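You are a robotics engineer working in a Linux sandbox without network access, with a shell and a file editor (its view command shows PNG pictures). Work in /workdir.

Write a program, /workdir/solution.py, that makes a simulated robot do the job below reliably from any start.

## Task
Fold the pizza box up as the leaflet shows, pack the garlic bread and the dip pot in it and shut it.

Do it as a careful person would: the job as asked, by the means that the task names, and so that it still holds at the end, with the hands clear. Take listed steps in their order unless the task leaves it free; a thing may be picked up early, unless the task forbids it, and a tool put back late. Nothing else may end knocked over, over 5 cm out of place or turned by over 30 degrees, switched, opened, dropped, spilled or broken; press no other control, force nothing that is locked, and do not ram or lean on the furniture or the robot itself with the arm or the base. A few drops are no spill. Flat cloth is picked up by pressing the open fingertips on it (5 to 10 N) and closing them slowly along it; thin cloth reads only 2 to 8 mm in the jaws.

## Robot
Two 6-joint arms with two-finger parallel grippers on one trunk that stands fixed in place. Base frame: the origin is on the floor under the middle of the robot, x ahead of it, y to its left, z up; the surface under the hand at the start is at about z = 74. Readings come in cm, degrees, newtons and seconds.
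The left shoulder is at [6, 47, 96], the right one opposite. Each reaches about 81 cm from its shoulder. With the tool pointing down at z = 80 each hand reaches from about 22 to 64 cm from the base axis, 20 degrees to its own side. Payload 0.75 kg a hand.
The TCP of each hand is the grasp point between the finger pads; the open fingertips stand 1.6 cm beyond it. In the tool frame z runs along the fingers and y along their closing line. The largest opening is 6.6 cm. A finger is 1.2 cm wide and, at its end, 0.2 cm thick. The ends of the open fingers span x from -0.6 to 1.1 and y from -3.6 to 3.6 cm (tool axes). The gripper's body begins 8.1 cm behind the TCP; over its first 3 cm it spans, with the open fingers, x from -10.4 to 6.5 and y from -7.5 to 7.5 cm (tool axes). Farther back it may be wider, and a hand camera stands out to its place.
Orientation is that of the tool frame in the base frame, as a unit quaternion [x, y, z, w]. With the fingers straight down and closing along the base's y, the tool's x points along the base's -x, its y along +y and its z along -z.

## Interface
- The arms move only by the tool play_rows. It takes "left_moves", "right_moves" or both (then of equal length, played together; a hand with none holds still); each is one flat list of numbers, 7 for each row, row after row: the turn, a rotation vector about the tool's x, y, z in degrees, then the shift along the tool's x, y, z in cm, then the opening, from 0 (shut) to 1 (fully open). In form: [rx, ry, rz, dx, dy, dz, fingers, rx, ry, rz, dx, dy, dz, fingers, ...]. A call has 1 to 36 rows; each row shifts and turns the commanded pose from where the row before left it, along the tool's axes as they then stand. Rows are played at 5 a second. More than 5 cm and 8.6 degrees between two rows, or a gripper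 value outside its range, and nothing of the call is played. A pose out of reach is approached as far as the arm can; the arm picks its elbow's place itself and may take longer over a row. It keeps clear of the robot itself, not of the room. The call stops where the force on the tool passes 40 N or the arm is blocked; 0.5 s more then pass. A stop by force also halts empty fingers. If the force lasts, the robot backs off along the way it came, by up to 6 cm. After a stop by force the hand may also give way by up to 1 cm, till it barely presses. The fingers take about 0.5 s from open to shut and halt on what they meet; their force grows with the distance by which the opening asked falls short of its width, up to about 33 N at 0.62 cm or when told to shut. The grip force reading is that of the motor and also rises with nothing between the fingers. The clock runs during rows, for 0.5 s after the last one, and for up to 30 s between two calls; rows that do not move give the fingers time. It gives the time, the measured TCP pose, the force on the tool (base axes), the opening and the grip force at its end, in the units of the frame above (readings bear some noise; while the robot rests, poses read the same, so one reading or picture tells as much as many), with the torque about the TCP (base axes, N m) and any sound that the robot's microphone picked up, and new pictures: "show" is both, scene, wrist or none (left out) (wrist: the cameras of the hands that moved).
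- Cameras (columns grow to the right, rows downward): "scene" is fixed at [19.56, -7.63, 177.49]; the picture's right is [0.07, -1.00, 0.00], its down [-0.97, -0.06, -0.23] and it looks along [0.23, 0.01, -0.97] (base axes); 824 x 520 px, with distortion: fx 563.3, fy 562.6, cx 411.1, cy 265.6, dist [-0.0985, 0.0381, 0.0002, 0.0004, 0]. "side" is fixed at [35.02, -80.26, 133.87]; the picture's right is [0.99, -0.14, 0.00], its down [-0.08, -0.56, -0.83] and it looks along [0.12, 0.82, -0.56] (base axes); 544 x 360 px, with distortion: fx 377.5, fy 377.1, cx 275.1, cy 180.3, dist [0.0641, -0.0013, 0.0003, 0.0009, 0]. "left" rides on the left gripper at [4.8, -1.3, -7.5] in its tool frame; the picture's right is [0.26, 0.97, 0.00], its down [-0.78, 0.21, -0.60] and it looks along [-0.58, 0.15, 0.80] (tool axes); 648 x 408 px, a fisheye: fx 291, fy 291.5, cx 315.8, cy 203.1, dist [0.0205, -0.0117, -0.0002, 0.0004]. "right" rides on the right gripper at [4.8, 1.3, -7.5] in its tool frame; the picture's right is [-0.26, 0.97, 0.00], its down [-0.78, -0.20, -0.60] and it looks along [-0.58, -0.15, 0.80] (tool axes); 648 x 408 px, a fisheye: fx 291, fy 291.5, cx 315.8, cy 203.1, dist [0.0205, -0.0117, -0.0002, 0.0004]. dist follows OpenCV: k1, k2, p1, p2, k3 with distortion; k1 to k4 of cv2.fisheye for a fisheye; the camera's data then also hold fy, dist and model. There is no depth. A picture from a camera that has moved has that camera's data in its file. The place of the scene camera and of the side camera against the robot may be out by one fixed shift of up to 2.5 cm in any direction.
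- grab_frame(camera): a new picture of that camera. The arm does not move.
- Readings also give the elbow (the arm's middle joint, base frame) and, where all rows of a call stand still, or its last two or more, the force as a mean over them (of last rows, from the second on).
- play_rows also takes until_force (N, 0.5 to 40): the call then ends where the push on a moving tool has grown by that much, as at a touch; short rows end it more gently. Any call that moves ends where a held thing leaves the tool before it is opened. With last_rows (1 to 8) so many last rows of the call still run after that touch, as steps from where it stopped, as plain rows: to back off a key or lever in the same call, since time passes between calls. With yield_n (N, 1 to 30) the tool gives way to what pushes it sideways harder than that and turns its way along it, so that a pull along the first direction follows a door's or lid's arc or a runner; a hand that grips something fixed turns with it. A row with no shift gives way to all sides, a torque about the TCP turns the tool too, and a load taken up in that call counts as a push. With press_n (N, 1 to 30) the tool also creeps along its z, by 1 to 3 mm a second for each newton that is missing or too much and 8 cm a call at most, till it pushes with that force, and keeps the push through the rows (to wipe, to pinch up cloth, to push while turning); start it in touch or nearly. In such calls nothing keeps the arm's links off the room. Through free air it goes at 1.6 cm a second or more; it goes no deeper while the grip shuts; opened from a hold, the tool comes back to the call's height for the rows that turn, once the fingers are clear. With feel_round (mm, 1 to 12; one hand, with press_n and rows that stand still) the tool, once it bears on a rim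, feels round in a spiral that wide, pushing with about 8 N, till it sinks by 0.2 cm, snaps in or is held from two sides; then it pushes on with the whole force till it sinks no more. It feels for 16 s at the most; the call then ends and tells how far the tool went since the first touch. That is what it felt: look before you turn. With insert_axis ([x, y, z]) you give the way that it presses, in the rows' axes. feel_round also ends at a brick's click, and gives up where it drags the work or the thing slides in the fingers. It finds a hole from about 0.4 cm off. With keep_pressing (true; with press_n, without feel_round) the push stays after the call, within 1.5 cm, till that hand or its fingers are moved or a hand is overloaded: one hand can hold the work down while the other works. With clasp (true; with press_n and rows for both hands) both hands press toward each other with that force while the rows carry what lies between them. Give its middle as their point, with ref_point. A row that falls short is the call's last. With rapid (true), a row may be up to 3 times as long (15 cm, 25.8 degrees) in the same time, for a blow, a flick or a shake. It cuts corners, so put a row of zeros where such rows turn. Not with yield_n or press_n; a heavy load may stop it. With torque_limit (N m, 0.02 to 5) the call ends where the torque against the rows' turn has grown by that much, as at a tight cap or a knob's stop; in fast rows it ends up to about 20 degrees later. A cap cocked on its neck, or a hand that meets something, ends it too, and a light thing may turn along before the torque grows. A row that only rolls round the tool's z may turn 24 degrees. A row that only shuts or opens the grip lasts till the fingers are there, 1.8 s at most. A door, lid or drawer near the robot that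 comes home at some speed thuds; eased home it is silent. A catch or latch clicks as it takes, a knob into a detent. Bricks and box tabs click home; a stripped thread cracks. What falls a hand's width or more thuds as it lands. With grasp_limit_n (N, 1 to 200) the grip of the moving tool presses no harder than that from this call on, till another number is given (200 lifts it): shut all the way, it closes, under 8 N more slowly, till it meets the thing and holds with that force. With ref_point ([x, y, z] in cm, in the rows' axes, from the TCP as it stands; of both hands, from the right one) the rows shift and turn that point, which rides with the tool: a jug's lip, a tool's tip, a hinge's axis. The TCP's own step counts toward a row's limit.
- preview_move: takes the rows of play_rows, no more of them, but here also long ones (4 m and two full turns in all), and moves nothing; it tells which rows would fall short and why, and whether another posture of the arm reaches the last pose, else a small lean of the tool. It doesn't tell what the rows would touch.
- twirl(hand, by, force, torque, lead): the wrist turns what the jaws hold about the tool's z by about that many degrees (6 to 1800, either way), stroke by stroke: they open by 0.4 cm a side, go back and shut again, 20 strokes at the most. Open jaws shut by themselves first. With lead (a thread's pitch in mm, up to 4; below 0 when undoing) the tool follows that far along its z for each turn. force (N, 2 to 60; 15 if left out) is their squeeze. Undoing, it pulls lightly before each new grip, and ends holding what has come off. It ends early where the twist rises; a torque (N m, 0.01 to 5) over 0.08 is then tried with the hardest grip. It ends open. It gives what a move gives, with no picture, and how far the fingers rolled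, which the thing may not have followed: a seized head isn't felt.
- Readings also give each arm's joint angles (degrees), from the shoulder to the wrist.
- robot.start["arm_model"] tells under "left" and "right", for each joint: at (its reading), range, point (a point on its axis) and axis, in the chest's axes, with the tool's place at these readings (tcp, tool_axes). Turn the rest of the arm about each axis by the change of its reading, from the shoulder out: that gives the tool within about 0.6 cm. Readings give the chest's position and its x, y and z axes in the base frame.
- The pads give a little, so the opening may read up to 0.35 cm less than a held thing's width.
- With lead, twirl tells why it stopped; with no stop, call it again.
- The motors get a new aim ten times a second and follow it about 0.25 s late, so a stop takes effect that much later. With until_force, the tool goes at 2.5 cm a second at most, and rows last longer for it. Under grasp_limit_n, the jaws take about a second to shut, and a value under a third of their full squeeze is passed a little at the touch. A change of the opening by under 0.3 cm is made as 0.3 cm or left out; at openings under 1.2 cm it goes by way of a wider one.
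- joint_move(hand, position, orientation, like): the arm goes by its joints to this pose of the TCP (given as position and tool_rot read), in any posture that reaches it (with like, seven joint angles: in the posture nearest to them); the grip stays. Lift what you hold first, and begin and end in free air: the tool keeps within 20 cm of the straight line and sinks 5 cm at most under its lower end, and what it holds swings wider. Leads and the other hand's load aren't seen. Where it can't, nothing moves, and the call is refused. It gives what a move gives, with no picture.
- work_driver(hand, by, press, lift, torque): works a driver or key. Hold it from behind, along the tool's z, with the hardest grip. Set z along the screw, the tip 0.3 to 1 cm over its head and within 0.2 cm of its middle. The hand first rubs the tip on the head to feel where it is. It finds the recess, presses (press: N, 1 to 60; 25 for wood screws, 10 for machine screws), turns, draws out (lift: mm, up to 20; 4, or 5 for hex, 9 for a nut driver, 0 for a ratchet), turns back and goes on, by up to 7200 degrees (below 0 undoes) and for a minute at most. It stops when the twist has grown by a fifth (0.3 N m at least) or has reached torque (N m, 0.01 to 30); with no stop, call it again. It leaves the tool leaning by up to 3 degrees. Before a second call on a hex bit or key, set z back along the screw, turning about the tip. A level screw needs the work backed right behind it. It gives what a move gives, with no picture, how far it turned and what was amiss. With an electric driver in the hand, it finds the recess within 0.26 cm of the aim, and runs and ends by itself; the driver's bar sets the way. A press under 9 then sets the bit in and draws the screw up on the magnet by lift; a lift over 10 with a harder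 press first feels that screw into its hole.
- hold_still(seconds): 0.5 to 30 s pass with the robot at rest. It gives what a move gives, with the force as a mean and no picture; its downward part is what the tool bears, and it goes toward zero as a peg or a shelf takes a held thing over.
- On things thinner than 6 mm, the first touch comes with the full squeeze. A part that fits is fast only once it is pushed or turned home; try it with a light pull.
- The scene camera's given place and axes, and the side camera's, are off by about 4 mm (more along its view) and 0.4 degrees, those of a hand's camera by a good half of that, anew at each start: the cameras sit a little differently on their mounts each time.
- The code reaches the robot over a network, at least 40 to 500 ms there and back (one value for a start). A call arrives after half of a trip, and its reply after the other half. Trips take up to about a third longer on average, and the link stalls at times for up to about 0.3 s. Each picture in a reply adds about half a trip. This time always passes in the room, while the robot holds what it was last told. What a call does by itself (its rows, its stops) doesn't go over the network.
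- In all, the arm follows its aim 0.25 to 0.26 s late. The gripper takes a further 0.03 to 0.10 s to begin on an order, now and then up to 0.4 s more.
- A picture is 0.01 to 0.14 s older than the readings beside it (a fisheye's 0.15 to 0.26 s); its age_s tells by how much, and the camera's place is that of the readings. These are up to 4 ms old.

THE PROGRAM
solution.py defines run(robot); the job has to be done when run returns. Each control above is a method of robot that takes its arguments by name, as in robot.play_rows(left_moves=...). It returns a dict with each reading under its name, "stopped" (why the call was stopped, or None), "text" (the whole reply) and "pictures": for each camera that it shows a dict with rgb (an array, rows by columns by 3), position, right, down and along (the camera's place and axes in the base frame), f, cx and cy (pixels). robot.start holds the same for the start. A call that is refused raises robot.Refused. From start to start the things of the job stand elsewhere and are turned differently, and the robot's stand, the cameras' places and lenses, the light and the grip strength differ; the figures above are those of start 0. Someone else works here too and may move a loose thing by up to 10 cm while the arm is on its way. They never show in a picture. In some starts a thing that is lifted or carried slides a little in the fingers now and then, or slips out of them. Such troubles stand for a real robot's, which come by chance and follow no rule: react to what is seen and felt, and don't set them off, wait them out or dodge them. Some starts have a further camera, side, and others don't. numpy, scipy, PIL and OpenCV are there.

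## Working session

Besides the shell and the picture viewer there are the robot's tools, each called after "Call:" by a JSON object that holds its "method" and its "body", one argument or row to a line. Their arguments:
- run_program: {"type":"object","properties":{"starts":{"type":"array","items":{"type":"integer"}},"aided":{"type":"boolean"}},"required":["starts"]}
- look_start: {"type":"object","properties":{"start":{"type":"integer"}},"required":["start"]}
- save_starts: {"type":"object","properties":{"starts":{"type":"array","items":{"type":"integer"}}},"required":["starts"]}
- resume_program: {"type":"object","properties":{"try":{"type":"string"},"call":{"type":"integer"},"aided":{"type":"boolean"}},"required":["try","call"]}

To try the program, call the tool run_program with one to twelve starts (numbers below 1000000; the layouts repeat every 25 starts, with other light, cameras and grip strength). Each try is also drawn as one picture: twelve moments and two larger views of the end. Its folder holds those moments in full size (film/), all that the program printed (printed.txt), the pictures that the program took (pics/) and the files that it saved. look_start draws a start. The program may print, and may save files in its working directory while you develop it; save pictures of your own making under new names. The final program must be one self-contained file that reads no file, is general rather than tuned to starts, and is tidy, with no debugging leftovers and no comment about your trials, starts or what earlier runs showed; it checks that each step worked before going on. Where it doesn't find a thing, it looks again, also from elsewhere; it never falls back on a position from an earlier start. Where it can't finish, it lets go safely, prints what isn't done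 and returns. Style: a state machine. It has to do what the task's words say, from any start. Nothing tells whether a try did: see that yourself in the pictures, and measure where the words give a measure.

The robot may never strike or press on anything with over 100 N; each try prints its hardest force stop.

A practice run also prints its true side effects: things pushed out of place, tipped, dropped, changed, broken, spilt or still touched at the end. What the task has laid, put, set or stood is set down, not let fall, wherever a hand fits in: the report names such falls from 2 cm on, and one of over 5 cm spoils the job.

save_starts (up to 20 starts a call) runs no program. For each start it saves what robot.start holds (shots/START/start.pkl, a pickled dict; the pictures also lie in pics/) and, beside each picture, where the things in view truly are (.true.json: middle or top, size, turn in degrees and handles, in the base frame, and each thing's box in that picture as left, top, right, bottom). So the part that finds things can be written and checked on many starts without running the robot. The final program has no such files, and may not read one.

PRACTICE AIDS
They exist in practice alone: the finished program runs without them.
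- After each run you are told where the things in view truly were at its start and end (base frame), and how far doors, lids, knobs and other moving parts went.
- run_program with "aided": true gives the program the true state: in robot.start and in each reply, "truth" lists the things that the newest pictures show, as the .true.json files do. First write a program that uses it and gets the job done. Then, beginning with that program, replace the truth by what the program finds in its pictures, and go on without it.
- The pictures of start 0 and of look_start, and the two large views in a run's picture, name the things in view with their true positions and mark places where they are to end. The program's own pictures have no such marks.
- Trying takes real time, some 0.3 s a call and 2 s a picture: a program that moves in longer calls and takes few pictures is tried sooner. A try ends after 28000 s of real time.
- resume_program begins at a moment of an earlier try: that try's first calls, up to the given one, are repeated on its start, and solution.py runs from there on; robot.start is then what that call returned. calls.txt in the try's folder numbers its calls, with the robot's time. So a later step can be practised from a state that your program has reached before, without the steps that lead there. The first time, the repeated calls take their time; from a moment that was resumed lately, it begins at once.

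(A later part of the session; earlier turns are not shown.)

```bash
cd /workdir && cat src/f_act.py src/d_box.py
```

```text
# ---------------------------------------------------------------- what the hands do

SHUT = 0.3                        # opening of the fingers when they serve as one peg
PEG_END = np.array([0.52, 0.37])  # half size of that peg's end along the tool's x and y
NO_PUSH = np.zeros(3)
FULL_GRIP = 200


def peg(R, towards):
    """Poses of the shut fingers, given by the place of their lower corner on the side 'towards'."""
    corner = PEG_END @ np.abs(towards @ R[:, :2]) * towards - PEG_END @ np.abs(R[2, :2]) * Z
    return lambda point, force=NO_PUSH: Pose(point - corner, R, SHUT, force)


def pad(R, towards, width):
    """Poses of the open fingers, given by the place of the lower corner of the pad that faces 'towards'."""
    across = R[:, 1] * np.sign(R[:, 1] @ towards)
    middle = across * width / 2 + (PEG_END[0] * abs(R[2, 0]) + 0.2 * max(0.0, across[2])) * Z
    return lambda point, force=NO_PUSH: Pose(point + middle, R, width, force)


def polar(angle, first, second):
    """The direction at an angle from the first towards the second, and the one square to it."""
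    return cos(angle) * first + sin(angle) * second, cos(angle) * second - sin(angle) * first


class Hands:
    """The moves that the steps are made of. The fore hand is on the side of the front wall, the aft hand on the lid's."""

    def __init__(self, rig, eyes):
        self.rig, self.eyes = rig, eyes

    @property
    def box(self):
        return self.eyes.box

    @property
    def aft(self):
        return self.rig.arms["left" if self.box.V[1] > 0 else "right"]

    @property
    def fore(self):
        return self.other(self.aft)

    def other(self, arm):
        return self.rig.arms["right" if arm.side > 0 else "left"]

    def own(self, arm):
        """Along the box, towards the arm's own side."""
        return self.box.V if arm is self.aft else -self.box.V

    def station(self, x, y, angle):
        """A place of the box that is given for a lid on the left, mirrored if the lid lies on the right."""
        return np.array([x, y, angle] if self.aft.side > 0 else [x, -y, 180 - angle], float)

    def go(self, arm, *poses, **options):
        self.together({arm: list(poses)}, **options)

    def together(self, paths, **options):
        if not self.rig.move(paths, **options):
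            raise Failed("the robot stopped")

    def strive(self, arm, *poses, **options):
        """A move that may end at the force stop; the other hand then takes up its hold again."""
        holder = self.other(arm)
        hold = holder.goal.force
        return self.rig.move({arm: list(poses)}, **options) or not self.bear(holder, hold)

    def bear(self, arm, force):
        if not self.rig.press(arm, force):
            raise Failed("the robot stopped")
        return True

    def dwell(self, seconds):
        self.rig.take(self.rig.robot.hold_still(seconds=seconds))

    @staticmethod
    def over(arm, pose, height):
        """Waypoints to a pose: up, across and down."""
        start, end = (p.but(Z * max(0.0, TABLE + height - p.tip[2]), force=NO_PUSH) for p in (arm.goal, pose))
        return [start, *arm.across(start, end), pose]

    def travel(self, arm, pose, height=8):
        self.go(arm, *self.over(arm, pose, height), free=True)

    @staticmethod
    def aside(arm):
        """A pose out of the scene camera's way."""
        return Pose([22, arm.side * 64, TABLE + 24], DOWN, OPENING)

    def step_aside(self):
        self.together({arm: self.over(arm, self.aside(arm), 20) for arm in self.rig.arms.values()}, free=True)

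    def stand_back(self, *arms):
        """Take the hands to where their cameras see the box from its ends."""
        paths = {}
        for arm in arms or self.rig.arms.values():
            height = self.box.height() + 4 if arm is self.aft else 11
            way = unit([-0.45, arm.side, 0])
            pose = Pose([27.5, arm.side * (28 if arm is self.aft else 24), TABLE + max(14, height)], leaning(12, way, way), OPENING)
            *rise, last = self.over(arm, pose, max(10, height))
            paths[arm] = [p.but(width=arm.goal.width) for p in rise] + [last]
        self.together(paths, free=True, grasp_limit_n=FULL_GRIP)

    def stand(self, arm, point, R, force=16, height=8):
        """Hold card down on the table with the shut fingers."""
        pose = Pose(point + (CARD + 0.1) * Z, R, SHUT)
        self.travel(arm, pose.but(0.8 * Z), height)
        self.go(arm, pose, pose.but(force=-3 * Z), step=0.4)
        self.bear(arm, -force * Z)

    @staticmethod
    def relief(arm, point, most=25):
        """Slope of the fingers away from the shoulder that keeps the arm from stretching."""
        reach = (point - arm.shoulder) * [1, 1, 0]
        return unit(reach) * tan(np.clip((np.linalg.norm(reach) - 47) * 2.5, 0, most))

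    def slide(self, place, force=7):
        """Push the flat blank along the table with the shut fingers of both hands."""
        start = self.box.place
        count = 2 + int((np.linalg.norm(place[:2] - start[:2]) + 0.4 * abs(place[2] - start[2])) / 1.0)
        boxes = [Box(start + t * (place - start)) for t in np.linspace(0, 1, count)]
        inward = np.clip(29 - self.box.at(0, 22)[0], 0, 6)
        down, along = {}, {}
        for arm, spot in ((self.fore, (0, -4, CARD)), (self.aft, (inward, 22 - inward, CARD))):
            points = [box.at(*spot) for box in boxes]
            poses = [Pose(p, tool_axes(-Z + self.relief(arm, p), -X - 0.5 * unit(p - arm.shoulder)), SHUT) for p in points]
            push = force * (0.7 * unit(points[-1] - points[0] + 1e-6) - Z)
            down[arm] = self.over(arm, poses[0].but(0.8 * Z), 6)
            pushes = [p.but(force=push) for p in poses + poses[-1:] * 3]
            along[arm] = [poses[0], *[poses[0].but(force=-force * Z)] * 3, *pushes, poses[-1], poses[-1].but(4 * Z)]
        self.together(down, free=True)
        self.together(along, step=2)

    def meet(self, arm, finger, edge, out, height, overlap):
        """Run the fingertips along the table to a panel's edge. Returns how far from the expected place they stop."""
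        def at(reach, level, force=NO_PUSH):
            return finger(edge + reach * out + level * Z, force)

        self.travel(arm, at(0.8, 0.6), height)
        self.strive(arm, at(0.8, 0), at(0.8, -0.1, -2.5 * Z), step=0.35)
        floor = np.clip((arm.now().tip - at(0.8, 0).tip)[2], -0.3, 0.2)
        self.strive(arm, at(0.6, floor, -3 * Z), at(0.3, floor, -3 * Z - out), at(0, floor, -3 * Z - 2 * out),
                    at(-overlap / 2, floor, -3 * Z - (2 + 10 * overlap) * out), step=0.35)
        return np.clip((arm.now().tip - at(0, 0).tip) @ out, -0.2, 0.35) * out + floor * Z

    @staticmethod
    def rim(finger, hinge, out, length, angle, push, pull):
        """The fingertips at the rim of a panel that stands at the angle; they push towards the crease and pull round it."""
        along, round_ = polar(angle, out, Z)
        point = (hinge + (length - np.interp(angle, [45, 90, 130, 155], [0, 0.9, 0.8, 1.1])) * along
                 + np.interp(angle, [45, 100], [-0.1, 0.15]) * Z - np.interp(angle, [0, 90], [0, 0.15]) * round_
                 + np.interp(angle, [45, 75, 100], [0, 0.5, 0]) * out)
        return finger(point, pull * min(1, angle / 12) * round_ - push * np.interp(angle, [20, 45, 90], [1, 0.5, 0]) * along)

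    def pry(self, arm, finger, hinge, out, length, push, pull, upto, height, brace=0):
        """Lift a panel off the table by the friction of the fingertips on its edge, and let it spring back.

        The other hand holds the card down, and braces it against the push where that arm would give way."""
        holder = self.other(arm)
        hold = holder.goal.force
        hinge = hinge + self.meet(arm, finger, hinge + length * out, out, height, 0.3)
        if brace:
            self.bear(holder, hold + brace * out)
        pushes = [finger(hinge + length * out, share * (-2 * Z - push * out)) for share in (0.5, 1, 1)]
        lift = [self.rim(finger, hinge, out, length, a, push, pull * np.interp(a, [20, 36], [1, 0.6]))
                for a in [*np.linspace(0, upto, 7), upto]]
        clear = finger(hinge + (length + 1.5) * out + (length * sin(upto) + 0.3) * Z)
        if not self.strive(arm, *pushes, *lift, clear, step=1.5):
            self.go(arm, arm.goal.but(out), clear)
        if brace:
            self.bear(holder, hold)

    def sweep(self, arm, R, hinge, out, length, start, upto, push, last, height, heel=0):
        """Turn a panel that stands off the table up and over, and stay there till the crease has set.

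        Towards the end the hand heels back by that angle, which spares it the joints' friction of reaching out."""
        finger = peg(R, -out)
        reach = length - np.interp(start, [30, 60], [0, 0.8])

        def at(angle, push, pull):
            heeled = turn(cross(Z, out) * np.interp(angle, [100, upto], [0, heel])) @ R
            return self.rim(peg(heeled, -out), hinge, out, reach, angle, push, pull)

        if start < 15:
            self.meet(arm, finger, hinge + length * out, out, height, 0)
        else:
            self.travel(arm, finger(hinge + (length * max(0, cos(start)) + 1.5) * out + max(0.5, reach * sin(start) - 1.2) * Z), height)
        angles = np.linspace(max(3, start - 10), upto, int((upto - start) / 8) + 2)
        rows = [at(angles[0] - 2, push / 2, 0), *[at(a, push, np.interp(a, [upto - 14, upto], [4.5, last])) for a in angles]]
        if not self.strive(arm, *rows):
            upto = min(angles, key=lambda a: np.linalg.norm(at(a, 0, 0).tip - arm.goal.tip))
        self.dwell(6)
        back = [at(a, 0, 0) for a in np.linspace(upto - 10, 0.55 * upto, 5)]
        self.go(arm, *back, back[-1].but(2.5 * out + 0.5 * Z), step=1.2)

    def haul(self, arm, grip, place):
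        """Take the box by a wall and slide it to a place; grip gives the hand's pose for a box."""
        start = self.box.place
        pose = grip(self.box)
        self.travel(arm, pose.but(width=4.5))
        self.go(arm, *[pose.but(width=w) for w in (3, 1.5, 0, 0)], grasp_limit_n=22)
        self.go(arm, *[grip(Box(start + t * (place - start))) for t in np.linspace(0, 1, 5)], step=2, swing=5, free=True)
        self.eyes.expect(place)

    def side_grip(self, arm, sign, v):
        way = 1 if arm is self.aft else -1
        return lambda box: Pose(box.at(sign * 9.17, v, 2.8), leaning(25 + 3 * sign, way * box.V, -way * box.V), 0)

    @staticmethod
    def front_grip(box):
        return Pose(box.at(0, -9.3, 2), leaning(12, -box.V, -box.U), 0)

    def let_go(self, arm):
        pose = arm.goal.but(width=3.0, force=NO_PUSH)
        self.go(arm, pose, pose, pose.but(6 * Z), grasp_limit_n=FULL_GRIP)

    def fork(self, arm, at, start, upto, up, height, wait=6):
        """Take a panel loosely between the fingers, turn it about its crease, wait, and let it spring back.

        'at' gives the hand's pose for an angle of the panel and a share of the pull."""
        first = at(start, 0)
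        self.travel(arm, first.but(5 * up, width=5), height)
        self.go(arm, first.but(width=5), first.but(width=2.5), first, first,
                *[at(a, 1) for a in np.linspace(start + 5, upto, int((upto - start) / 10))], step=1.3)
        self.dwell(wait)
        back = [at(a, 0).but(width=w) for a, w in zip(np.linspace(upto - 5, 0.54 * upto, 6), (1.3, 1.4, 1.6, 1.9, 2.2, 2.4))]
        self.go(arm, *back, step=2)
        return back[-1]

# ---------------------------------------------------------------- the box

def both(half):
    return half + [(-u, v) for u, v in half[::-1]]


# Panel: its parent, a point of its crease, the way from the crease to its free edge, and its outline.
# All lie in the flat blank: u runs across it, away from the robot, and v from the base towards the lid.
PANELS = {
    "base": (None, None, None, both([(9.17, -9.65), (9.17, 9.65)])),
    "front": ("base", (0, -9.65), (0, -1), both([(9.17, -14.55), (9.17, -9.65)])),
    "top": ("front", (0, -14.55), (0, -1), both([(8.8, -15.24), (8.8, -14.55)])),
    "inner": ("top", (0, -15.24), (0, -1), both([(8.65, -19.97), (8.8, -15.24)])),
    "back": ("base", (0, 9.65), (0, 1), both([(9.17, 9.65), (9.17, 14.55)])),
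    "lid": ("back", (0, 14.55), (0, 1), both([(8.75, 14.55), (8.75, 32.87)])),
    "flap": ("lid", (0, 32.87), (0, 1), both([(8.14, 32.87), (7.24, 37.02)])),
}
SIDES = {"near": -1, "far": 1}
for _name, _s in SIDES.items():
    for _part, _parent, _crease, _way, _outline in (
            ("side", "base", (9.17, 0), (1, 0), [(9.17, -9.32), (14.04, -9.32), (14.04, 9.32), (9.17, 9.32)]),
            ("front ear", _name + " side", (11.7, -9.32), (0, -1),
             [(9.4, -15.35), (13.0, -15.35), (13.85, -13.5), (14.04, -9.32), (9.4, -9.32)]),
            ("back ear", _name + " side", (11.7, 9.32), (0, 1),
             [(9.4, 9.32), (14.04, 9.32), (13.85, 13.1), (13.0, 14.95), (9.4, 14.95)]),
            ("wing", "lid", (8.7, 24), (1, 0), [(8.7, 15.1), (10.9, 16.3), (12.84, 19.7), (12.84, 30.65), (8.7, 32.25)])):
        PANELS[f"{_name} {_part}"] = (_parent, (_s * _crease[0], _crease[1]), (_s * _way[0], _way[1]),
                                      [(_s * u, v) for u, v in _outline[::_s]])
CREASES = [name for name in PANELS if name != "base"]


class Box:
    """Where the box lies and how far each crease is folded."""

    def __init__(self, place, angles=None):
        self.place = np.array(place, float)
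        self.angles = {name: 0.0 for name in CREASES} | (angles or {})
        self.origin = np.array([place[0], place[1], TABLE])
        self.V = turn(Z * place[2]) @ Y
        self.U = cross(self.V, Z) * np.sign(self.V[1])
        self.axes = np.stack([self.U, self.V, Z], 1)
        self.frames = {"base": (self.axes, self.origin + CARD / 2 * Z)}

    def but(self, **angles):
        return Box(self.place, self.angles | {name.replace("_", " "): a for name, a in angles.items()})

    def at(self, u, v, height=0.0):
        return self.origin + self.axes @ [u, v, height]

    def local(self, points):
        return (points - self.origin) @ self.axes

    def frame(self, panel):
        """Axes and origin that carry a panel's flat coordinates to where it is now."""
        if panel not in self.frames:
            parent, crease, way, _ = PANELS[panel]
            R, t = self.frame(parent)
            S, p = turn(cross([*way, 0], Z) * self.angles[panel]), np.array([*crease, 0])
            self.frames[panel] = (R @ S, t + R @ (p - S @ p))
        return self.frames[panel]

    def on(self, panel, points):
        R, t = self.frame(panel)
        return np.asarray(points, float) @ R.T + t

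    def corners(self, panel):
        return self.on(panel, [(u, v, 0) for u, v in PANELS[panel][3]])

    def height(self):
        return max(self.corners(panel)[:, 2].max() for panel in PANELS) - TABLE
```

```bash
cd /workdir && cat src/e_eyes.py
```

```text
# ---------------------------------------------------------------- following the box in the pictures

def panel_edges(spacing=0.8):
    """Points round all panels.

    For each: its panel, place, tangent, outward way, distance from the panel's crease, and whether another panel hinges there."""
    def on_crease(point, name):
        _, crease, way, outline = PANELS[name]
        low, high = np.min(outline, 0) - 0.1, np.max(outline, 0) + 0.1
        return abs((point - crease) @ way) < 0.1 and np.all((point > low) & (point < high))

    rows = []
    for index, (name, (parent, crease, way, outline)) in enumerate(PANELS.items()):
        outline = np.array(outline, float)
        for a, b in zip(outline, np.roll(outline, -1, 0)):
            count = max(1, round(np.linalg.norm(b - a) / spacing))
            tangent = np.array([*(b - a) / count, 0])
            for point in a + np.outer(np.arange(count) + 0.5, tangent[:2]):
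                shared = any(on_crease(point, child) for child in CREASES if PANELS[child][0] == name)
                rows.append((index, [*point, 0], tangent, unit(cross(tangent, Z)), (point - crease) @ way if parent else 10, shared))
    return [np.array(column) for column in zip(*rows)]


EDGE_PANEL, EDGE_POINT, EDGE_TANGENT, EDGE_OUT, EDGE_RADIUS, EDGE_SHARED = panel_edges()
EDGE_CREASE = EDGE_RADIUS < 0.1
PANEL_STARTS = np.flatnonzero(np.diff(EDGE_PANEL)) + 1
PANEL_LOW, PANEL_HIGH = (np.array([f(panel[3], 0) for panel in PANELS.values()]) for f in (np.min, np.max))
PROFILE = np.arange(-6.0, 7.0)


class Solid:
    """The panels and edges of a box in the base frame."""

    def __init__(self, box):
        self.R, self.t = (np.array(part) for part in zip(*(box.frame(name) for name in PANELS)))
        R = self.R[EDGE_PANEL]
        self.points, self.tangents, self.outs = (np.einsum("nij,nj->ni", R, v) for v in (EDGE_POINT, EDGE_TANGENT, EDGE_OUT))
        self.points += self.t[EDGE_PANEL]
        self.normals = R[:, :, 2]
        folded = np.array([abs(box.angles.get(name, 0)) > 25 for name in PANELS])
        self.sharp = ~EDGE_SHARED & (~EDGE_CREASE | folded[EDGE_PANEL])

    def hides(self, eye, points, owners=None):
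        """Which points lie behind a panel other than their own."""
        start = np.einsum("pj,pjk->pk", eye - self.t, self.R)[:, None]
        rays = (points - eye) @ self.R
        share = -start[..., 2] / (rays[..., 2] + 1e-12)
        hits = start[..., :2] + share[..., None] * rays[..., :2]
        inside = ((hits > PANEL_LOW[:, None]) & (hits < PANEL_HIGH[:, None])).all(2)
        inside &= (share > 0) & (np.abs(rays[..., 2]) * (1 - share) > 0.05)
        if owners is not None:
            inside[owners, np.arange(len(points))] = False
        return inside.any(0)


def remap(layer, pixels):
    pixels = pixels.astype(np.float32)
    return cv2.remap(layer, pixels[..., 0], pixels[..., 1], cv2.INTER_LINEAR)


class Sight:
    """A view made ready for comparing with a box: what is card, what is not, and what the robot hides."""

    def __init__(self, view, error, grey):
        view.balance(grey)
        self.view, self.camera = view, view.camera(error)
        own = self.fingers(view, error) if view.arm else np.zeros(view.light.shape, bool)
        brown = (view.brown > 0.14) & ~own
        self.level = np.percentile(view.light[brown if brown.sum() > 2000 else ~own], 70)
        light = view.light / self.level
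        dark = own | (light < 0.13) | ((light < 0.45) & (view.brown < 0.08) & (view.green < 0.07))
        self.clear = 1 - cv2.dilate(cv2.morphologyEx(dark.astype(np.uint8), cv2.MORPH_OPEN, np.ones((4, 4))), np.ones((4, 4))).astype(np.float32)
        shade = np.log(light + 0.1).astype(np.float32)
        self.layers = np.dstack([shade, view.brown, self.clear, self.flutes(shade)]).astype(np.float32)
        self.card = cv2.resize(np.clip((view.brown - 0.1) / 0.04, -1, 1) * self.clear, None, fx=0.5, fy=0.5, interpolation=cv2.INTER_AREA)
        self.weight = 0.4 if view.arm else 1.0

    @staticmethod
    def flutes(shade):
        """How much the picture changes in all directions, as it does on the cut edge of corrugated card."""
        gx, gy = cv2.Sobel(shade, -1, 1, 0, scale=1 / 8), cv2.Sobel(shade, -1, 0, 1, scale=1 / 8)
        a, b, c = (cv2.GaussianBlur(product, (0, 0), 1.5) for product in (gx * gx, gx * gy, gy * gy))
        return np.sqrt(np.maximum(0, (a + c) / 2 - np.hypot((a - c) / 2, b)))

    @staticmethod
    def fingers(view, error):
        """Where a hand camera sees its own fingers."""
        mask = np.zeros(view.light.shape, np.uint8)
        sections = ((1.7, -0.15, 0.85, 0.1), (-1.4, -1.0, 1.5, 1.4), (-3.3, -1.4, 1.8, 2.4), (-3.75, -1.5, 0.9, 3.6),
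                    (-4.65, -1.8, 2.7, 2.7), (-7.6, -1.6, 2.0, 2.5))
        for side, (a, b) in itertools.product((1, -1), zip(sections, sections[1:])):
            corners = np.array([(x, side * (view.width / 2 + y), z) for z, low, high, thick in (a, b)
                                for x in (low, high) for y in (0, thick)])
            points = corners[:, None] + np.linspace(0, 1, 5)[:, None, None, None] * (corners - corners[:, None])
            pixels = view.mount.moved(error[:3], error[3:6]).project(points.reshape(-1, 3))
            cv2.fillConvexPoly(mask, cv2.convexHull(np.round(pixels).astype(np.int32)), 1)
        return cv2.dilate(mask, np.ones((5, 5))) > 0

    def silhouette(self, solid, camera):
        mask = np.zeros(self.card.shape, np.uint8)
        pixels = np.round(np.clip(camera.project(solid.points), -2000, 2000) * 8 - 4).astype(np.int32)
        for outline in np.split(pixels, PANEL_STARTS):
            cv2.fillPoly(mask, [outline], 1, shift=4)
        return mask

    def overlap(self, mask):
        """How much more card than other things the outline holds."""
        return 4 * self.weight ** 2 * cv2.mean(self.card, mask)[0] * cv2.countNonZero(mask)

    def edges(self, solid, camera, mask, slack, chosen=True):
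        """The visible edge points, and the signs of an edge in the picture on a line across each.

        Gives their numbers, faces, pixels, normals and weights, the step between samples, and the signs' strengths."""
        index = np.flatnonzero(solid.sharp & chosen)
        sight = camera.position - solid.points[index]
        distance = np.linalg.norm(sight, axis=1)
        front, facing = (np.einsum("ij,ij->i", sight, way[index]) / distance for way in (solid.normals, solid.outs))
        cut = np.flatnonzero((facing > 0.6) & ~EDGE_CREASE[index] & (not self.view.arm))
        order = np.r_[np.arange(len(index)), cut]
        face = np.r_[np.sign(front) * np.where(facing > 0, -CARD, CARD) / 2, 0 * cut]
        points = solid.points[index[order]] + face[:, None] * solid.normals[index[order]]
        at = camera.project(points)
        keep = (remap(self.clear, at[None])[0] > 0.99) & ~solid.hides(camera.position, points, EDGE_PANEL[index[order]])
        if not keep.any():
            return None
        order, face, points, at = order[keep], face[keep], points[keep], at[keep]
        index, scale = index[order], camera.data["f"] / distance[order]
        run = camera.project(points + 0.1 * solid.tangents[index]) - at
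        length = np.linalg.norm(run, axis=1) + 1e-9
        normal = np.c_[run[:, 1], -run[:, 0]] / length[:, None]
        normal *= np.where(((camera.project(points + 0.05 * solid.outs[index]) - at) * normal).sum(1) < 0, -1, 1)[:, None]
        pace = np.clip((0.8 + slack * scale) / 3, 0.6, 3.0)
        outer = remap(mask, ((at + (3 + 0.4 * scale)[:, None] * normal) / 2)[None])[0] == 0
        line = remap(self.layers, at[:, None] + (pace[:, None] * PROFILE)[..., None] * normal[:, None])
        step = line[:, :-4] - line[:, 4:]
        shade = np.abs(step[..., 0]) / 0.3
        height = np.where(outer[:, None], np.maximum(step[..., 1] / 0.09, np.minimum(0.4, shade)), shade)
        height = np.where(face[:, None] == 0, (line[:, 2:-2, 3] - line[..., 3].min(1, keepdims=True)) / 0.025, height)
        height *= np.minimum(line[:, :-4, 2], line[:, 4:, 2]) > 0.99
        apart = np.where(EDGE_CREASE[index] | (face == 0), 1, np.minimum(1, EDGE_RADIUS[index] * np.abs(front[order]) * scale / 6))
        return index, face, at, normal, np.minimum(10 * length * self.weight, 5) * apart, pace, height

    def score(self, solid, slack, chosen=True):
        mask = self.silhouette(solid, self.camera)
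        score = 0.12 * self.overlap(mask)
        found = self.edges(solid, self.camera, mask, slack, chosen) if slack else None
        if found:
            *_, length, _, height = found
            score += length @ ((np.minimum(height, 1) * (1 - (PROFILE[2:-2] / 5.5) ** 2)).max(1) - 0.35)
        return score

    def matches(self, solid, camera, slack):
        """Edge points in their panels' coordinates, with the pixels, normals and weights of the edges found at them."""
        found = self.edges(solid, camera, self.silhouette(solid, camera), slack)
        if not found:
            return None
        index, face, at, normal, length, pace, height = found
        offset, top, inside = peaks(height * (1 - 0.5 * (PROFILE[2:-2] / 5.5) ** 2), PROFILE[2:-2])
        good = inside & (top > 0.3)
        weight = np.sqrt(length / 5 * np.minimum(top, 1) * np.where(EDGE_CREASE[index], 0.4, 1)) / np.maximum(1, 1.2 * pace)
        return (EDGE_PANEL[index][good], (EDGE_POINT[index] + np.outer(face, Z))[good],
                (at + (offset * pace)[:, None] * normal)[good], normal[good], weight[good])


def below(crease):
    """The numbers of the panels that move with a crease."""
    names = [crease]
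    for name in CREASES:
        if PANELS[name][0] in names:
            names.append(name)
    return [list(PANELS).index(name) for name in names]


class Search:
    """Looks for the box that fits the sights best. Ranges give the least, the likely and the most angle of creases."""

    def __init__(self, sights, expected, ranges, doubt):
        self.sights, self.expected, self.ranges, self.doubt = sights, expected, ranges, doubt + [1, 1, 2]
        self.ways = [{name: 1} for name in CREASES if name in ranges]
        self.ways += [{PANELS[name][0]: 1, name: -1} for name in ("top", "lid") if name in ranges and PANELS[name][0] in ranges]

    def score(self, box, slack, chosen=True):
        surprise = np.r_[(box.place - self.expected.place) / self.doubt, [(box.angles[n] - self.expected.angles[n]) / 6 for n in self.ranges]]
        solid = Solid(box)
        return sum(sight.score(solid, slack, chosen) for sight in self.sights) - 12 * np.log1p(surprise ** 2).sum()

    def leap(self, box):
        """Wherever the box's outline holds most card in the scene picture."""
        sight, reach, best = self.sights[0], 40, (-np.inf, None)
        card = np.pad(sight.card, reach)
        for angle in np.arange(-12 - self.doubt[2], 12.1 + self.doubt[2], 3):
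            turned = Box(box.place + angle * Z, box.angles)
            mask = sight.silhouette(Solid(turned), sight.camera)
            x, y, w, h = cv2.boundingRect(mask)
            fits = cv2.matchTemplate(card[y:y + h + 2 * reach, x:x + w + 2 * reach], mask[y:y + h, x:x + w].astype(np.float32), cv2.TM_CCORR)
            _, fit, _, at = cv2.minMaxLoc(fits)
            if fit > best[0]:
                pixels = sight.camera.project(turned.origin + np.array([0 * X, X, Y]))
                shift = np.linalg.solve((pixels[1:] - pixels[0]).T, 2.0 * (np.array(at) - reach))
                best = (fit, Box(turned.place + [*shift, 0], box.angles))
        return best[1]

    def shift(self, box, slack):
        step, best = 2 * slack, self.score(box, slack)
        while step > slack / 3:
            swing = np.r_[box.U[:2] * np.sign(box.V[1]) * 6 * np.radians(3), 3]
            trials = [Box(box.place + sign * step * way, box.angles) for way in (X, Y, swing) for sign in (1, -1)]
            scores = [self.score(trial, slack) for trial in trials]
            if max(scores) > best:
                box, best = trials[np.argmax(scores)], max(scores)
            else:
                step /= 2
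        return box

    def fold(self, box, slack):
        """Try each crease through its range, also with the next panel keeping its direction."""
        for way in self.ways:
            first = next(iter(way))
            chosen = np.isin(EDGE_PANEL, below(first))
            pace = slack * (7 if first in ("back", "lid") and len(way) == 1 else 14)
            trials = [box]
            for change in np.r_[-60:0, 1:61] * pace:
                angles = {name: box.angles[name] + change * share for name, share in way.items()}
                if all(self.ranges[name][0] - pace / 2 <= a <= self.ranges[name][2] + pace / 2 for name, a in angles.items()):
                    trials.append(box.but(**angles))
            box = max(trials, key=lambda trial: self.score(trial, slack, chosen))
        return box

    def best(self):
        starts = [self.expected, self.leap(self.expected)]
        if np.all(np.abs(starts[1].place - starts[0].place) < [0.6, 0.6, 2.5]):
            starts.pop()
        box = max((self.shift(self.fold(box, 0.5), 0.5) for box in starts), key=lambda box: self.score(box, 0.5))
        for slack in (0.5, 0.3, 0.25):
            box = self.shift(self.fold(box, slack), slack)
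        return box


def refine(sights, box, spread):
    """Fit the place and all creases to the edges; the hand cameras may be off by a little."""
    start = np.r_[box.place, [box.angles[name] for name in CREASES]]
    size = len(start)
    prior = np.r_[1, 1, 2, [spread[name] for name in CREASES], np.concatenate([[0.1] * 3 + [0.25] * 3 if s.view.arm else [0.04] * 3 + [0.02] * 3 for s in sights])]
    x = np.zeros(len(prior))

    def boxed(x):
        return Box(start[:3] + x[:3], dict(zip(CREASES, start[3:] + x[3:size])))

    def camera(i, x):
        return sights[i].camera.moved(*x[size + 6 * i:size + 6 * i + 6].reshape(2, 3))

    for slack in (0.4, 0.3, 0.2, 0.15):
        solid = Solid(boxed(x))
        found = {i: m for i, sight in enumerate(sights) if (m := sight.matches(solid, camera(i, x), slack))}

        def misfit(x):
            box = boxed(x)
            R, t = (np.array(part) for part in zip(*(box.frame(name) for name in PANELS)))
            return np.concatenate([[]] + [weight * edge_misfit(camera(i, x), np.einsum("nij,nj->ni", R[panel], local) + t[panel], pixels, normals)
                                          for i, (panel, local, pixels, normals, weight) in found.items()])

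        error = misfit(x)
        J = np.stack([misfit(x + 0.01 * way) - error for way in np.eye(len(x))], 1) / 0.01
        step = np.zeros(len(x))
        for _ in range(4):
            trust = 0.25 / (1 + ((error + J @ step) / (3 * slack)) ** 2)
            normal = (J.T * trust) @ J + np.diag(prior ** -2.0)
            step = -np.linalg.solve(normal, (J.T * trust) @ error + x / prior ** 2)
        x = x + step
    return boxed(x), np.sqrt(np.diag(np.linalg.inv(normal)))[:size]


# ---------------------------------------------------------------- seeing

# The coloured part of each thing: length, width, squareness and height over its underside.
SHAPES = {"garlic bread": (14.2, 5.4, 2.8, 0.9), "dip pot": (4.3, 4.3, 2.0, 2.25)}
# Where the left hand looks at the flat blank from: fingertips (y from the blank's middle), the tool's z and x.
LOOKOUTS = (((36, 20, 26), (0, -0.1, -1), (-1, -0.2, 0)), ((34, 16, 16), (0, -0.6, -1), (-1, 0.5, 0)),
            ((32, 17, 20), (0.1, -0.7, -1), (-0.2, 1, 0)), ((42, 22, 14), (0.2, -0.3, -1), (0.6, 1, 0)),
            ((30, 24, 22), (0.4, -0.2, -1), (-1, 1, 0)))


class Thing:
    """The bread or the pot: the middle of its underside and the way its length lies."""

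    def __init__(self, name, centre, angle):
        self.name, self.centre, self.angle = name, np.asarray(centre, float), angle
        self.length, self.width, self.squareness, self.level = SHAPES[name]
        self.along, self.across, _ = turn(Z * angle).T

    def ends(self):
        return [turn(Z * a) @ self.along for a in range(0, 360, 180 if self.length > self.width else 30)]

    def outline(self):
        """Points round its coloured part, anticlockwise."""
        a = np.arange(2.5, 360, 5)[:, None]
        x, y = (np.sign(f(a)) * np.abs(f(a)) ** (2 / self.squareness) for f in (cos, sin))
        return self.centre + self.level * Z + self.along * x * self.length / 2 + self.across * y * self.width / 2

    def distance(self, other):
        swing = np.linalg.norm(cross(self.along, other.along)) * (self.length - self.width) / 2
        return np.linalg.norm(self.centre - other.centre) + swing


def tint(view, name):
    """How much each pixel has of the thing's colour: over 0 where it is the thing's rather than the card's or the table's."""
    if name == "dip pot":
        return (view.green - 0.055) / 0.035
    return (view.brown - 0.185) / 0.025


def spot_thing(sight, name):
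    """Where the thing's shape fits its colour best, and how well."""
    cell, half = 0.4, 24
    evidence = (np.clip(tint(sight.view, name), -1, 1) * sight.clear).astype(np.float32)
    evidence = table_map(sight.camera, evidence, cell, TABLE + SHAPES[name][3])
    best = (-np.inf, None)
    for angle in range(0, 180, 6) if name == "garlic bread" else (0,):
        shape = np.zeros((2 * half + 1, 2 * half + 1), np.uint8)
        cv2.fillPoly(shape, [np.round((Thing(name, 0 * X, angle).outline()[:, 1::-1] / cell + half) * 16).astype(np.int32)], 1, shift=4)
        ring = cv2.dilate(shape, np.ones((7, 7), np.uint8)) - shape
        pattern = (0.65 * shape / shape.sum() - 0.35 * ring / ring.sum()).astype(np.float32)
        _, fit, _, (j, i) = cv2.minMaxLoc(cv2.matchTemplate(evidence, pattern, cv2.TM_CCORR))
        if fit > best[0]:
            best = (fit, Thing(name, [(i + half) * cell, (j + half) * cell - 80, TABLE], angle))
    return best[::-1]


def fit_thing(sight, thing):
    """Move the thing till its outline lies on the edge of its colour. Also gives the share of the outline that does."""
    layer, share = np.clip(tint(sight.view, thing.name), -4, 2), 0.0
    for reach in (1.2, 0.6, 0.3):
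        points = thing.outline()
        tangents = np.roll(points, -1, 0) - np.roll(points, 1, 0)
        tangents /= np.linalg.norm(tangents, axis=1, keepdims=True)
        outs, offsets = np.cross(tangents, Z), np.linspace(-reach - 0.2, reach + 0.2, 8 + int(30 * reach))
        line = sight.camera.project(points[:, None] + offsets[:, None] * outs[:, None])
        gap = round(0.2 / (offsets[1] - offsets[0]))
        values, seen = sample(layer, line), sample(sight.clear, line).min(1) > 0.5
        offset, height, good = peaks((values[:, :-2 * gap] - values[:, 2 * gap:]) * (values[:, :-2 * gap] > -0.5), offsets[gap:-gap])
        good &= seen & (height > 0.8)
        if good.sum() < 15:
            return thing, 0.0
        J = np.c_[outs[:, :2], np.radians(np.cross(points - thing.centre, outs)[:, 2])][good]
        x = least_squares(lambda x: np.r_[J @ x - offset[good], 0.02 * x[:2], 0.005 * x[2]], np.zeros(3), loss="cauchy", f_scale=reach / 3).x
        thing = Thing(thing.name, thing.centre + [*x[:2], 0], thing.angle + x[2])
        share = np.count_nonzero(np.abs(J @ x - offset[good]) < 0.25) / max(20, seen.sum())
    return thing, share


class Eyes:
    """Keeps track of the box, the bread and the pot."""

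    def __init__(self, rig):
        self.rig, self.box, self.errors, self.greys, self.doubt = rig, None, {}, {}, np.zeros(3)
        self.fixed = sorted(name for name in rig.cameras if name not in HANDS)

    def view(self, name, place=(42, 0)):
        """A picture whose colours are balanced on the table round a place."""
        view = self.rig.picture(name)
        view.balance(view.table_colour(view.given, place))
        return view

    def survey(self):
        """Find the flat blank, and calibrate the cameras and the arms on it."""
        views = [self.view(name) for name in self.fixed]
        place, fit = match_blank(views[0], views[0].given, np.r_[-60:61:3, 120:241:3])
        if fit < 0.4:
            raise Failed("the blank is not to be seen")
        middle = on_table(place, 8 * Y)[1]
        for tip, z, x in LOOKOUTS:
            paths = {}
            for arm in self.rig.arms.values():
                mirror = np.array([1, arm.side, 1])
                paths[arm] = [Pose(mirror * tip + [0, middle, TABLE], tool_axes(mirror * z, mirror * x), OPENING)]
            self.rig.move(paths, free=True)
            views += [self.view(name, place) for name in HANDS]
        place, self.errors, share = calibrate(views, place)
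        self.greys = {name: np.median([view.grey for view in views if view.name == name], 0) for name in self.errors}
        for name, arm in self.rig.arms.items():
            arm.offset = self.errors[name][6:]
            arm.goal = arm.now()
        self.box = Box(place)
        return share

    def expect(self, place=None, doubt=0.0, **angles):
        """The hands have moved the box to about this place, or its creases to about these angles."""
        self.box = Box(self.box.place if place is None else place, self.box.angles).but(**angles)
        self.doubt = self.doubt + doubt

    def sights(self, names):
        return [Sight(self.rig.picture(name), self.errors[name], self.greys[name]) for name in names]

    def look(self, ranges):
        """Find the box anew. The creases named may stand anywhere within their ranges, the others about as before."""
        sights = self.sights(self.fixed + list(HANDS))
        expected = self.box.but(**{name: likely for name, (_, likely, _) in ranges.items()})
        box = Search(sights, expected, ranges, self.doubt).best()
        self.box, self.spread = refine(sights, box, {name: 6 if name in ranges else 1.5 for name in CREASES})
        self.doubt = np.zeros(3)
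        return self.box

    def find(self, name):
        """The bread or the pot as a fixed camera sees it, or None."""
        for camera in self.fixed:
            sight, = self.sights([camera])
            thing, fit = spot_thing(sight, name)
            if fit > (0.5 if camera == "scene" else 0.6):
                fitted, share = fit_thing(sight, thing)
                return fitted if share > 0.75 else thing
        return None

    def close_up(self, thing, arm):
        """The thing as the hand above it sees it, or None if it is no longer about there."""
        sight, = self.sights([arm.name])
        fitted, share = fit_thing(sight, thing)
        return fitted if share > 0.75 else None
```

```bash
cd /workdir && cat dev/aid.py sh.sh
```

```text
# ---- dev tools (practice only)
import pickle, glob, time, sys, os
np.set_printoptions(precision=1, suppress=True, linewidth=200)
DETAIL=open('detail.txt','w',buffering=1)
def det(*a): print(*a,file=DETAIL)
class Spy:
    def __init__(s,r): s.r=r; s.n=0; s.truth={t['name']:t for t in r.start.get('truth') or []}; s.Refused=r.Refused; s.start=r.start; s.time=0; s.last=r.start; s.seen=set()
    def __getattr__(s,a):
        f=getattr(s.r,a)
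        def call(**k):
            s.n+=1; r=f(**k); s.time=r.get('time',s.time)
            if 'left_position' in r: s.last=r
            s.truth.update({t['name']:t for t in r.get('truth') or []})
            if r.get('stopped'): det('   STOP',s.n,r['stopped'][:110])
            for l in r['text'].split('\n'):
                if any(w in l for w in('sound','heard','click','thud')): det('   SOUND',s.n,l[:120])
                elif a!='preview_move' and not re.match(r'(time|left_|right_|left joints|right joints|taken|chest|picture|truth|stop|$)',l) and l[:25] not in s.seen: s.seen.add(l[:25]); det('   TEXT',s.n,l[:260])
            return r
        return call
def _make(n): return object.__new__(globals()[n])
class Pk(pickle.Pickler):
    def persistent_id(s,o): return 'make' if o is _make else 'spy' if isinstance(o,Spy) else None
    def reducer_override(s,o):
        n=type(o).__name__
        if not isinstance(o,type) and globals().get(n) is type(o) and type(o).__module__==Spy.__module__: return _make,(n,),o.__dict__
        return NotImplemented
def ckpt(job,name):
    spy=job.rig.robot
    with open(f'ck_{name}.pkl','wb') as f: Pk(f).dump((spy.n,spy.truth,job))
    det('CKPT',name,spy.n)
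def unpickle(path,spy=None):
    class U(pickle.Unpickler):
        def persistent_load(s,i): return _make if i=='make' else spy
    return U(open(path,'rb')).load()
def load(robot,run,name):
    spy=Spy(robot); spy.n,spy.truth,job=unpickle(glob.glob(f'/workdir/runs/{run}*/ck_{name}.pkl')[0],spy)
    return job
def short(k): return ''.join(w[0] for w in k.split()) if ' ' in k else k
def brief(b): return ' '.join(f"{short(k)}={v:.0f}" for k,v in b.angles.items() if abs(v)>.9)+' @%.1f,%.1f,%.0f'%tuple(b.place)
def true_box(eyes):
    T=eyes.rig.robot.truth; b=T['pizza box']; c=np.array(b['centre'][:2]); yaw=(b['yaw']+90)%360-90
    if 'pizza box lid' in T and abs(T['pizza box back wall']['now'])<20:
        d=np.array(T['pizza box lid']['centre'][:2])-c; a=(np.degrees(np.arctan2(-d[0],d[1]))+90)%360-90
        if abs(a-yaw)<.8: yaw=a
    box=Box([*(c+eyes.shift),yaw]); m=box.V[1]>0; ang={}
    for k,n in {'front wall':'front','wall top':'top','inner wall':'inner','back wall':'back','lid':'lid','lid flap':'flap'}.items():
        if 'pizza box '+k in T: ang[n]=T['pizza box '+k]['now']
    for lr,nf in (('left','near' if m else 'far'),('right','far' if m else 'near')):
        for k,n in (('side','side'),('front ear','front ear'),('back ear','back ear'),('lid wing','wing')):
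            if f'pizza box {lr} {k}' in T: ang[f'{nf} {n}']=T[f'pizza box {lr} {k}']['now']
    return Box(box.place,ang)
def true_thing(eyes,name):
    t=eyes.rig.robot.truth[name]; return Thing(name,np.r_[np.array(t['centre'][:2])+eyes.shift,t['foot_top_z'][0]],t['yaw'])
SHOTS=[]; PICS=True
_picture=Rig.picture
def picture(s,camera):
    p=s.robot.grab_frame(camera=camera)['pictures'][camera]
    SHOTS.append((s.robot.n,camera,{k:v for k,v in p.items() if k!='rgb'},{a.name:(a.q,a.width) for a in s.arms.values()}))
    return View(camera,p,s.arms.get(camera))
Rig.picture=picture
def record(eyes,**k):
    k.update(n=eyes.rig.robot.n,shots=list(SHOTS),truth=dict(eyes.rig.robot.truth),errors=eyes.errors); SHOTS.clear()
    if eyes.box is not None: b=true_box(eyes); k.update(true=(b.place,b.angles),shift=eyes.shift)
    with open('looks.pkl','ab') as f: pickle.dump(k,f)
    def survey(s):
        share=Eyes.survey(s); s.shift=s.box.place[:2]-s.rig.robot.truth['pizza box']['centre'][:2]
        det('cal %.2f'%share,s.shift,*[np.round(s.errors[h][6:],1) for h in HANDS]); record(s,kind='survey',place=s.box.place); return share
    def look(s,ranges):
        prior,doubt=s.box,s.doubt; b=Eyes.look(s,ranges); t=true_box(s); w=caller()
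        record(s,kind='look',ranges=ranges,prior=(prior.place,prior.angles),doubt=doubt,where=w)
        dp=b.place-t.place; bad={k:b.angles[k]-t.angles[k] for k in CREASES if abs(b.angles[k]-t.angles[k])>(2.5 if k in ranges else 6)}
        det(s.rig.robot.n,'   LOOK',w,'[%.2f %.2f %.1f]'%tuple(dp),' '.join(f"{short(k)}={t.angles[k]:.0f}{d:+.0f}" for k,d in bad.items()))
        worst={k:d for k,d in bad.items() if abs(d)>(8 if k not in('top','inner','flap') else 20)}
        if worst or abs(dp[:2]).max()>.4 or abs(dp[2])>1.3: print('  ?',s.rig.robot.n,w,'[%.1f %.1f %.1f]'%tuple(dp),' '.join(f"{short(k)}={t.angles[k]:.0f}{d:+.0f}" for k,d in worst.items()))
        return b
    def told(s,name,th,arm):
        record(s,kind='find',name=name,arm=arm,where=caller()); t=true_thing(s,name)
        det(s.rig.robot.n,'   FIND',name,arm,th and np.round([(th.centre-t.centre)@t.along,(th.centre-t.centre)@t.across,(th.angle-t.angle+90)%180-90],2)); return th
    def find(s,name): return s.told(name,Eyes.find(s,name),None)
    def close_up(s,thing,arm): return s.told(thing.name,Eyes.close_up(s,thing,arm),arm.name)
class TrueEyes(RealEyes):
    def look(s,ranges): s.box=true_box(s); return s.box
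    def find(s,name): return true_thing(s,name)
    def close_up(s,thing,arm): return true_thing(s,thing.name)
def caller(skip=('go','together','dwell','<lambda>','look','see_lid','find','told','close_up','note','travel','strive')):
    f=sys._getframe(2)
    while f.f_code.co_name in skip: f=f.f_back
    return f.f_code.co_name
def info(arm): return f"d{arm.posture(arm.now())[1]:.0f}p{arm.q[4]:.0f}"
STATES=('survey','make_room','position','sides','ears','hook','front_wall','back_wall','wings','crease_wings','flap','pack','shut')
class DevJob(Job):
    shown={}; stop_at=None
    def note(s,arms=(),tag=None):
        if s.eyes.box is None: return
        spy=s.rig.robot; b=true_box(s.eyes); ch={k:v for k,v in b.angles.items() if abs(v-s.shown.get(k,0))>1.2}; s.shown={**s.shown,**ch}
        det(spy.n,tag or caller(),*[f"{a.name[0]}{np.round((a.now().tip-a.goal.tip)@b.axes,1)} F{np.linalg.norm(spy.last[a.name+'_contact_force']):.0f} {info(a)}"+(f' w{a.width:.1f}' if a.goal.width not in(SHUT,OPENING) else '') for a in arms],
              ' '.join(f"{short(k)}={v:.0f}" for k,v in ch.items()),'@%.1f,%.1f,%.0f'%tuple(b.place))
    def together(s,paths,**k):
        try: Job.together(s,paths,**k)
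        finally: s.note(() if k.get('free') else paths)
    def strive(s,arm,*a,**k):
        ok=Job.strive(s,arm,*a,**k); s.note((arm,s.other(arm)))
        if not ok: s.tries.append('!')
        return ok
    def dwell(s,t): Job.dwell(s,t); s.note((),'dwelt')
def wrap(name):
    def state(s):
        spy=s.rig.robot; s.count=getattr(s,'count',{}); k=s.count[name]=s.count.get(name,0)+1
        if name==s.stop_at: return 'done'
        ckpt(s,name+(str(k) if k>1 else '')); n=spy.n; s.tries=[]
        try: return getattr(Job,name)(s)
        finally:
            b=true_box(s.eyes); ch={k:v for k,v in b.angles.items() if abs(v-s.__dict__.get('told',{}).get(k,0))>5}; s.told={**s.__dict__.get('told',{}),**ch}
            if name not in('survey','make_room'): print(name,n,' '.join(s.tries),'|',' '.join(f"{short(k)}={v:.0f}" for k,v in ch.items()))
    setattr(DevJob,name,state)
for _n in STATES: wrap(_n)
def tally(name,f):
    def g(s,*a,**k):
        try: return getattr(Job,name)(s,*a,**k)
        finally: s.tries.append(f(true_box(s.eyes),s))
    setattr(DevJob,name,g)
tally('pry',lambda b,s:'p%.0f'%max([0]+[v for k,v in b.angles.items() if v<35 and 'ear' not in k]))
tally('sweep',lambda b,s:'S'); tally('slide',lambda b,s:'%.0f,%.0f,%.0f'%tuple(b.place)); tally('fork',lambda b,s:'F')
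def fresh(robot,eyes=RealEyes):
    rig=Rig(Spy(robot)); return DevJob(rig,eyes(rig))
#!/bin/bash
# sh.sh RUN FROM TO : lines of detail.txt between two calls, without the idle ones
awk -v a=$2 -v b=$3 '{n=($1+0>0)?$1+0:(($2+0>0)?$2+0:$3+0)} n>=a && n<=b' /workdir/runs/$1*/detail.txt | grep -v -E '^[0-9]+ [a-z_]+  @|^CKPT' | sed -e 's/\[ */[/g; s/  */ /g; s/\. / /g; s/\.\]/]/g; s/-0 /0 /g' | cut -c1-170
```

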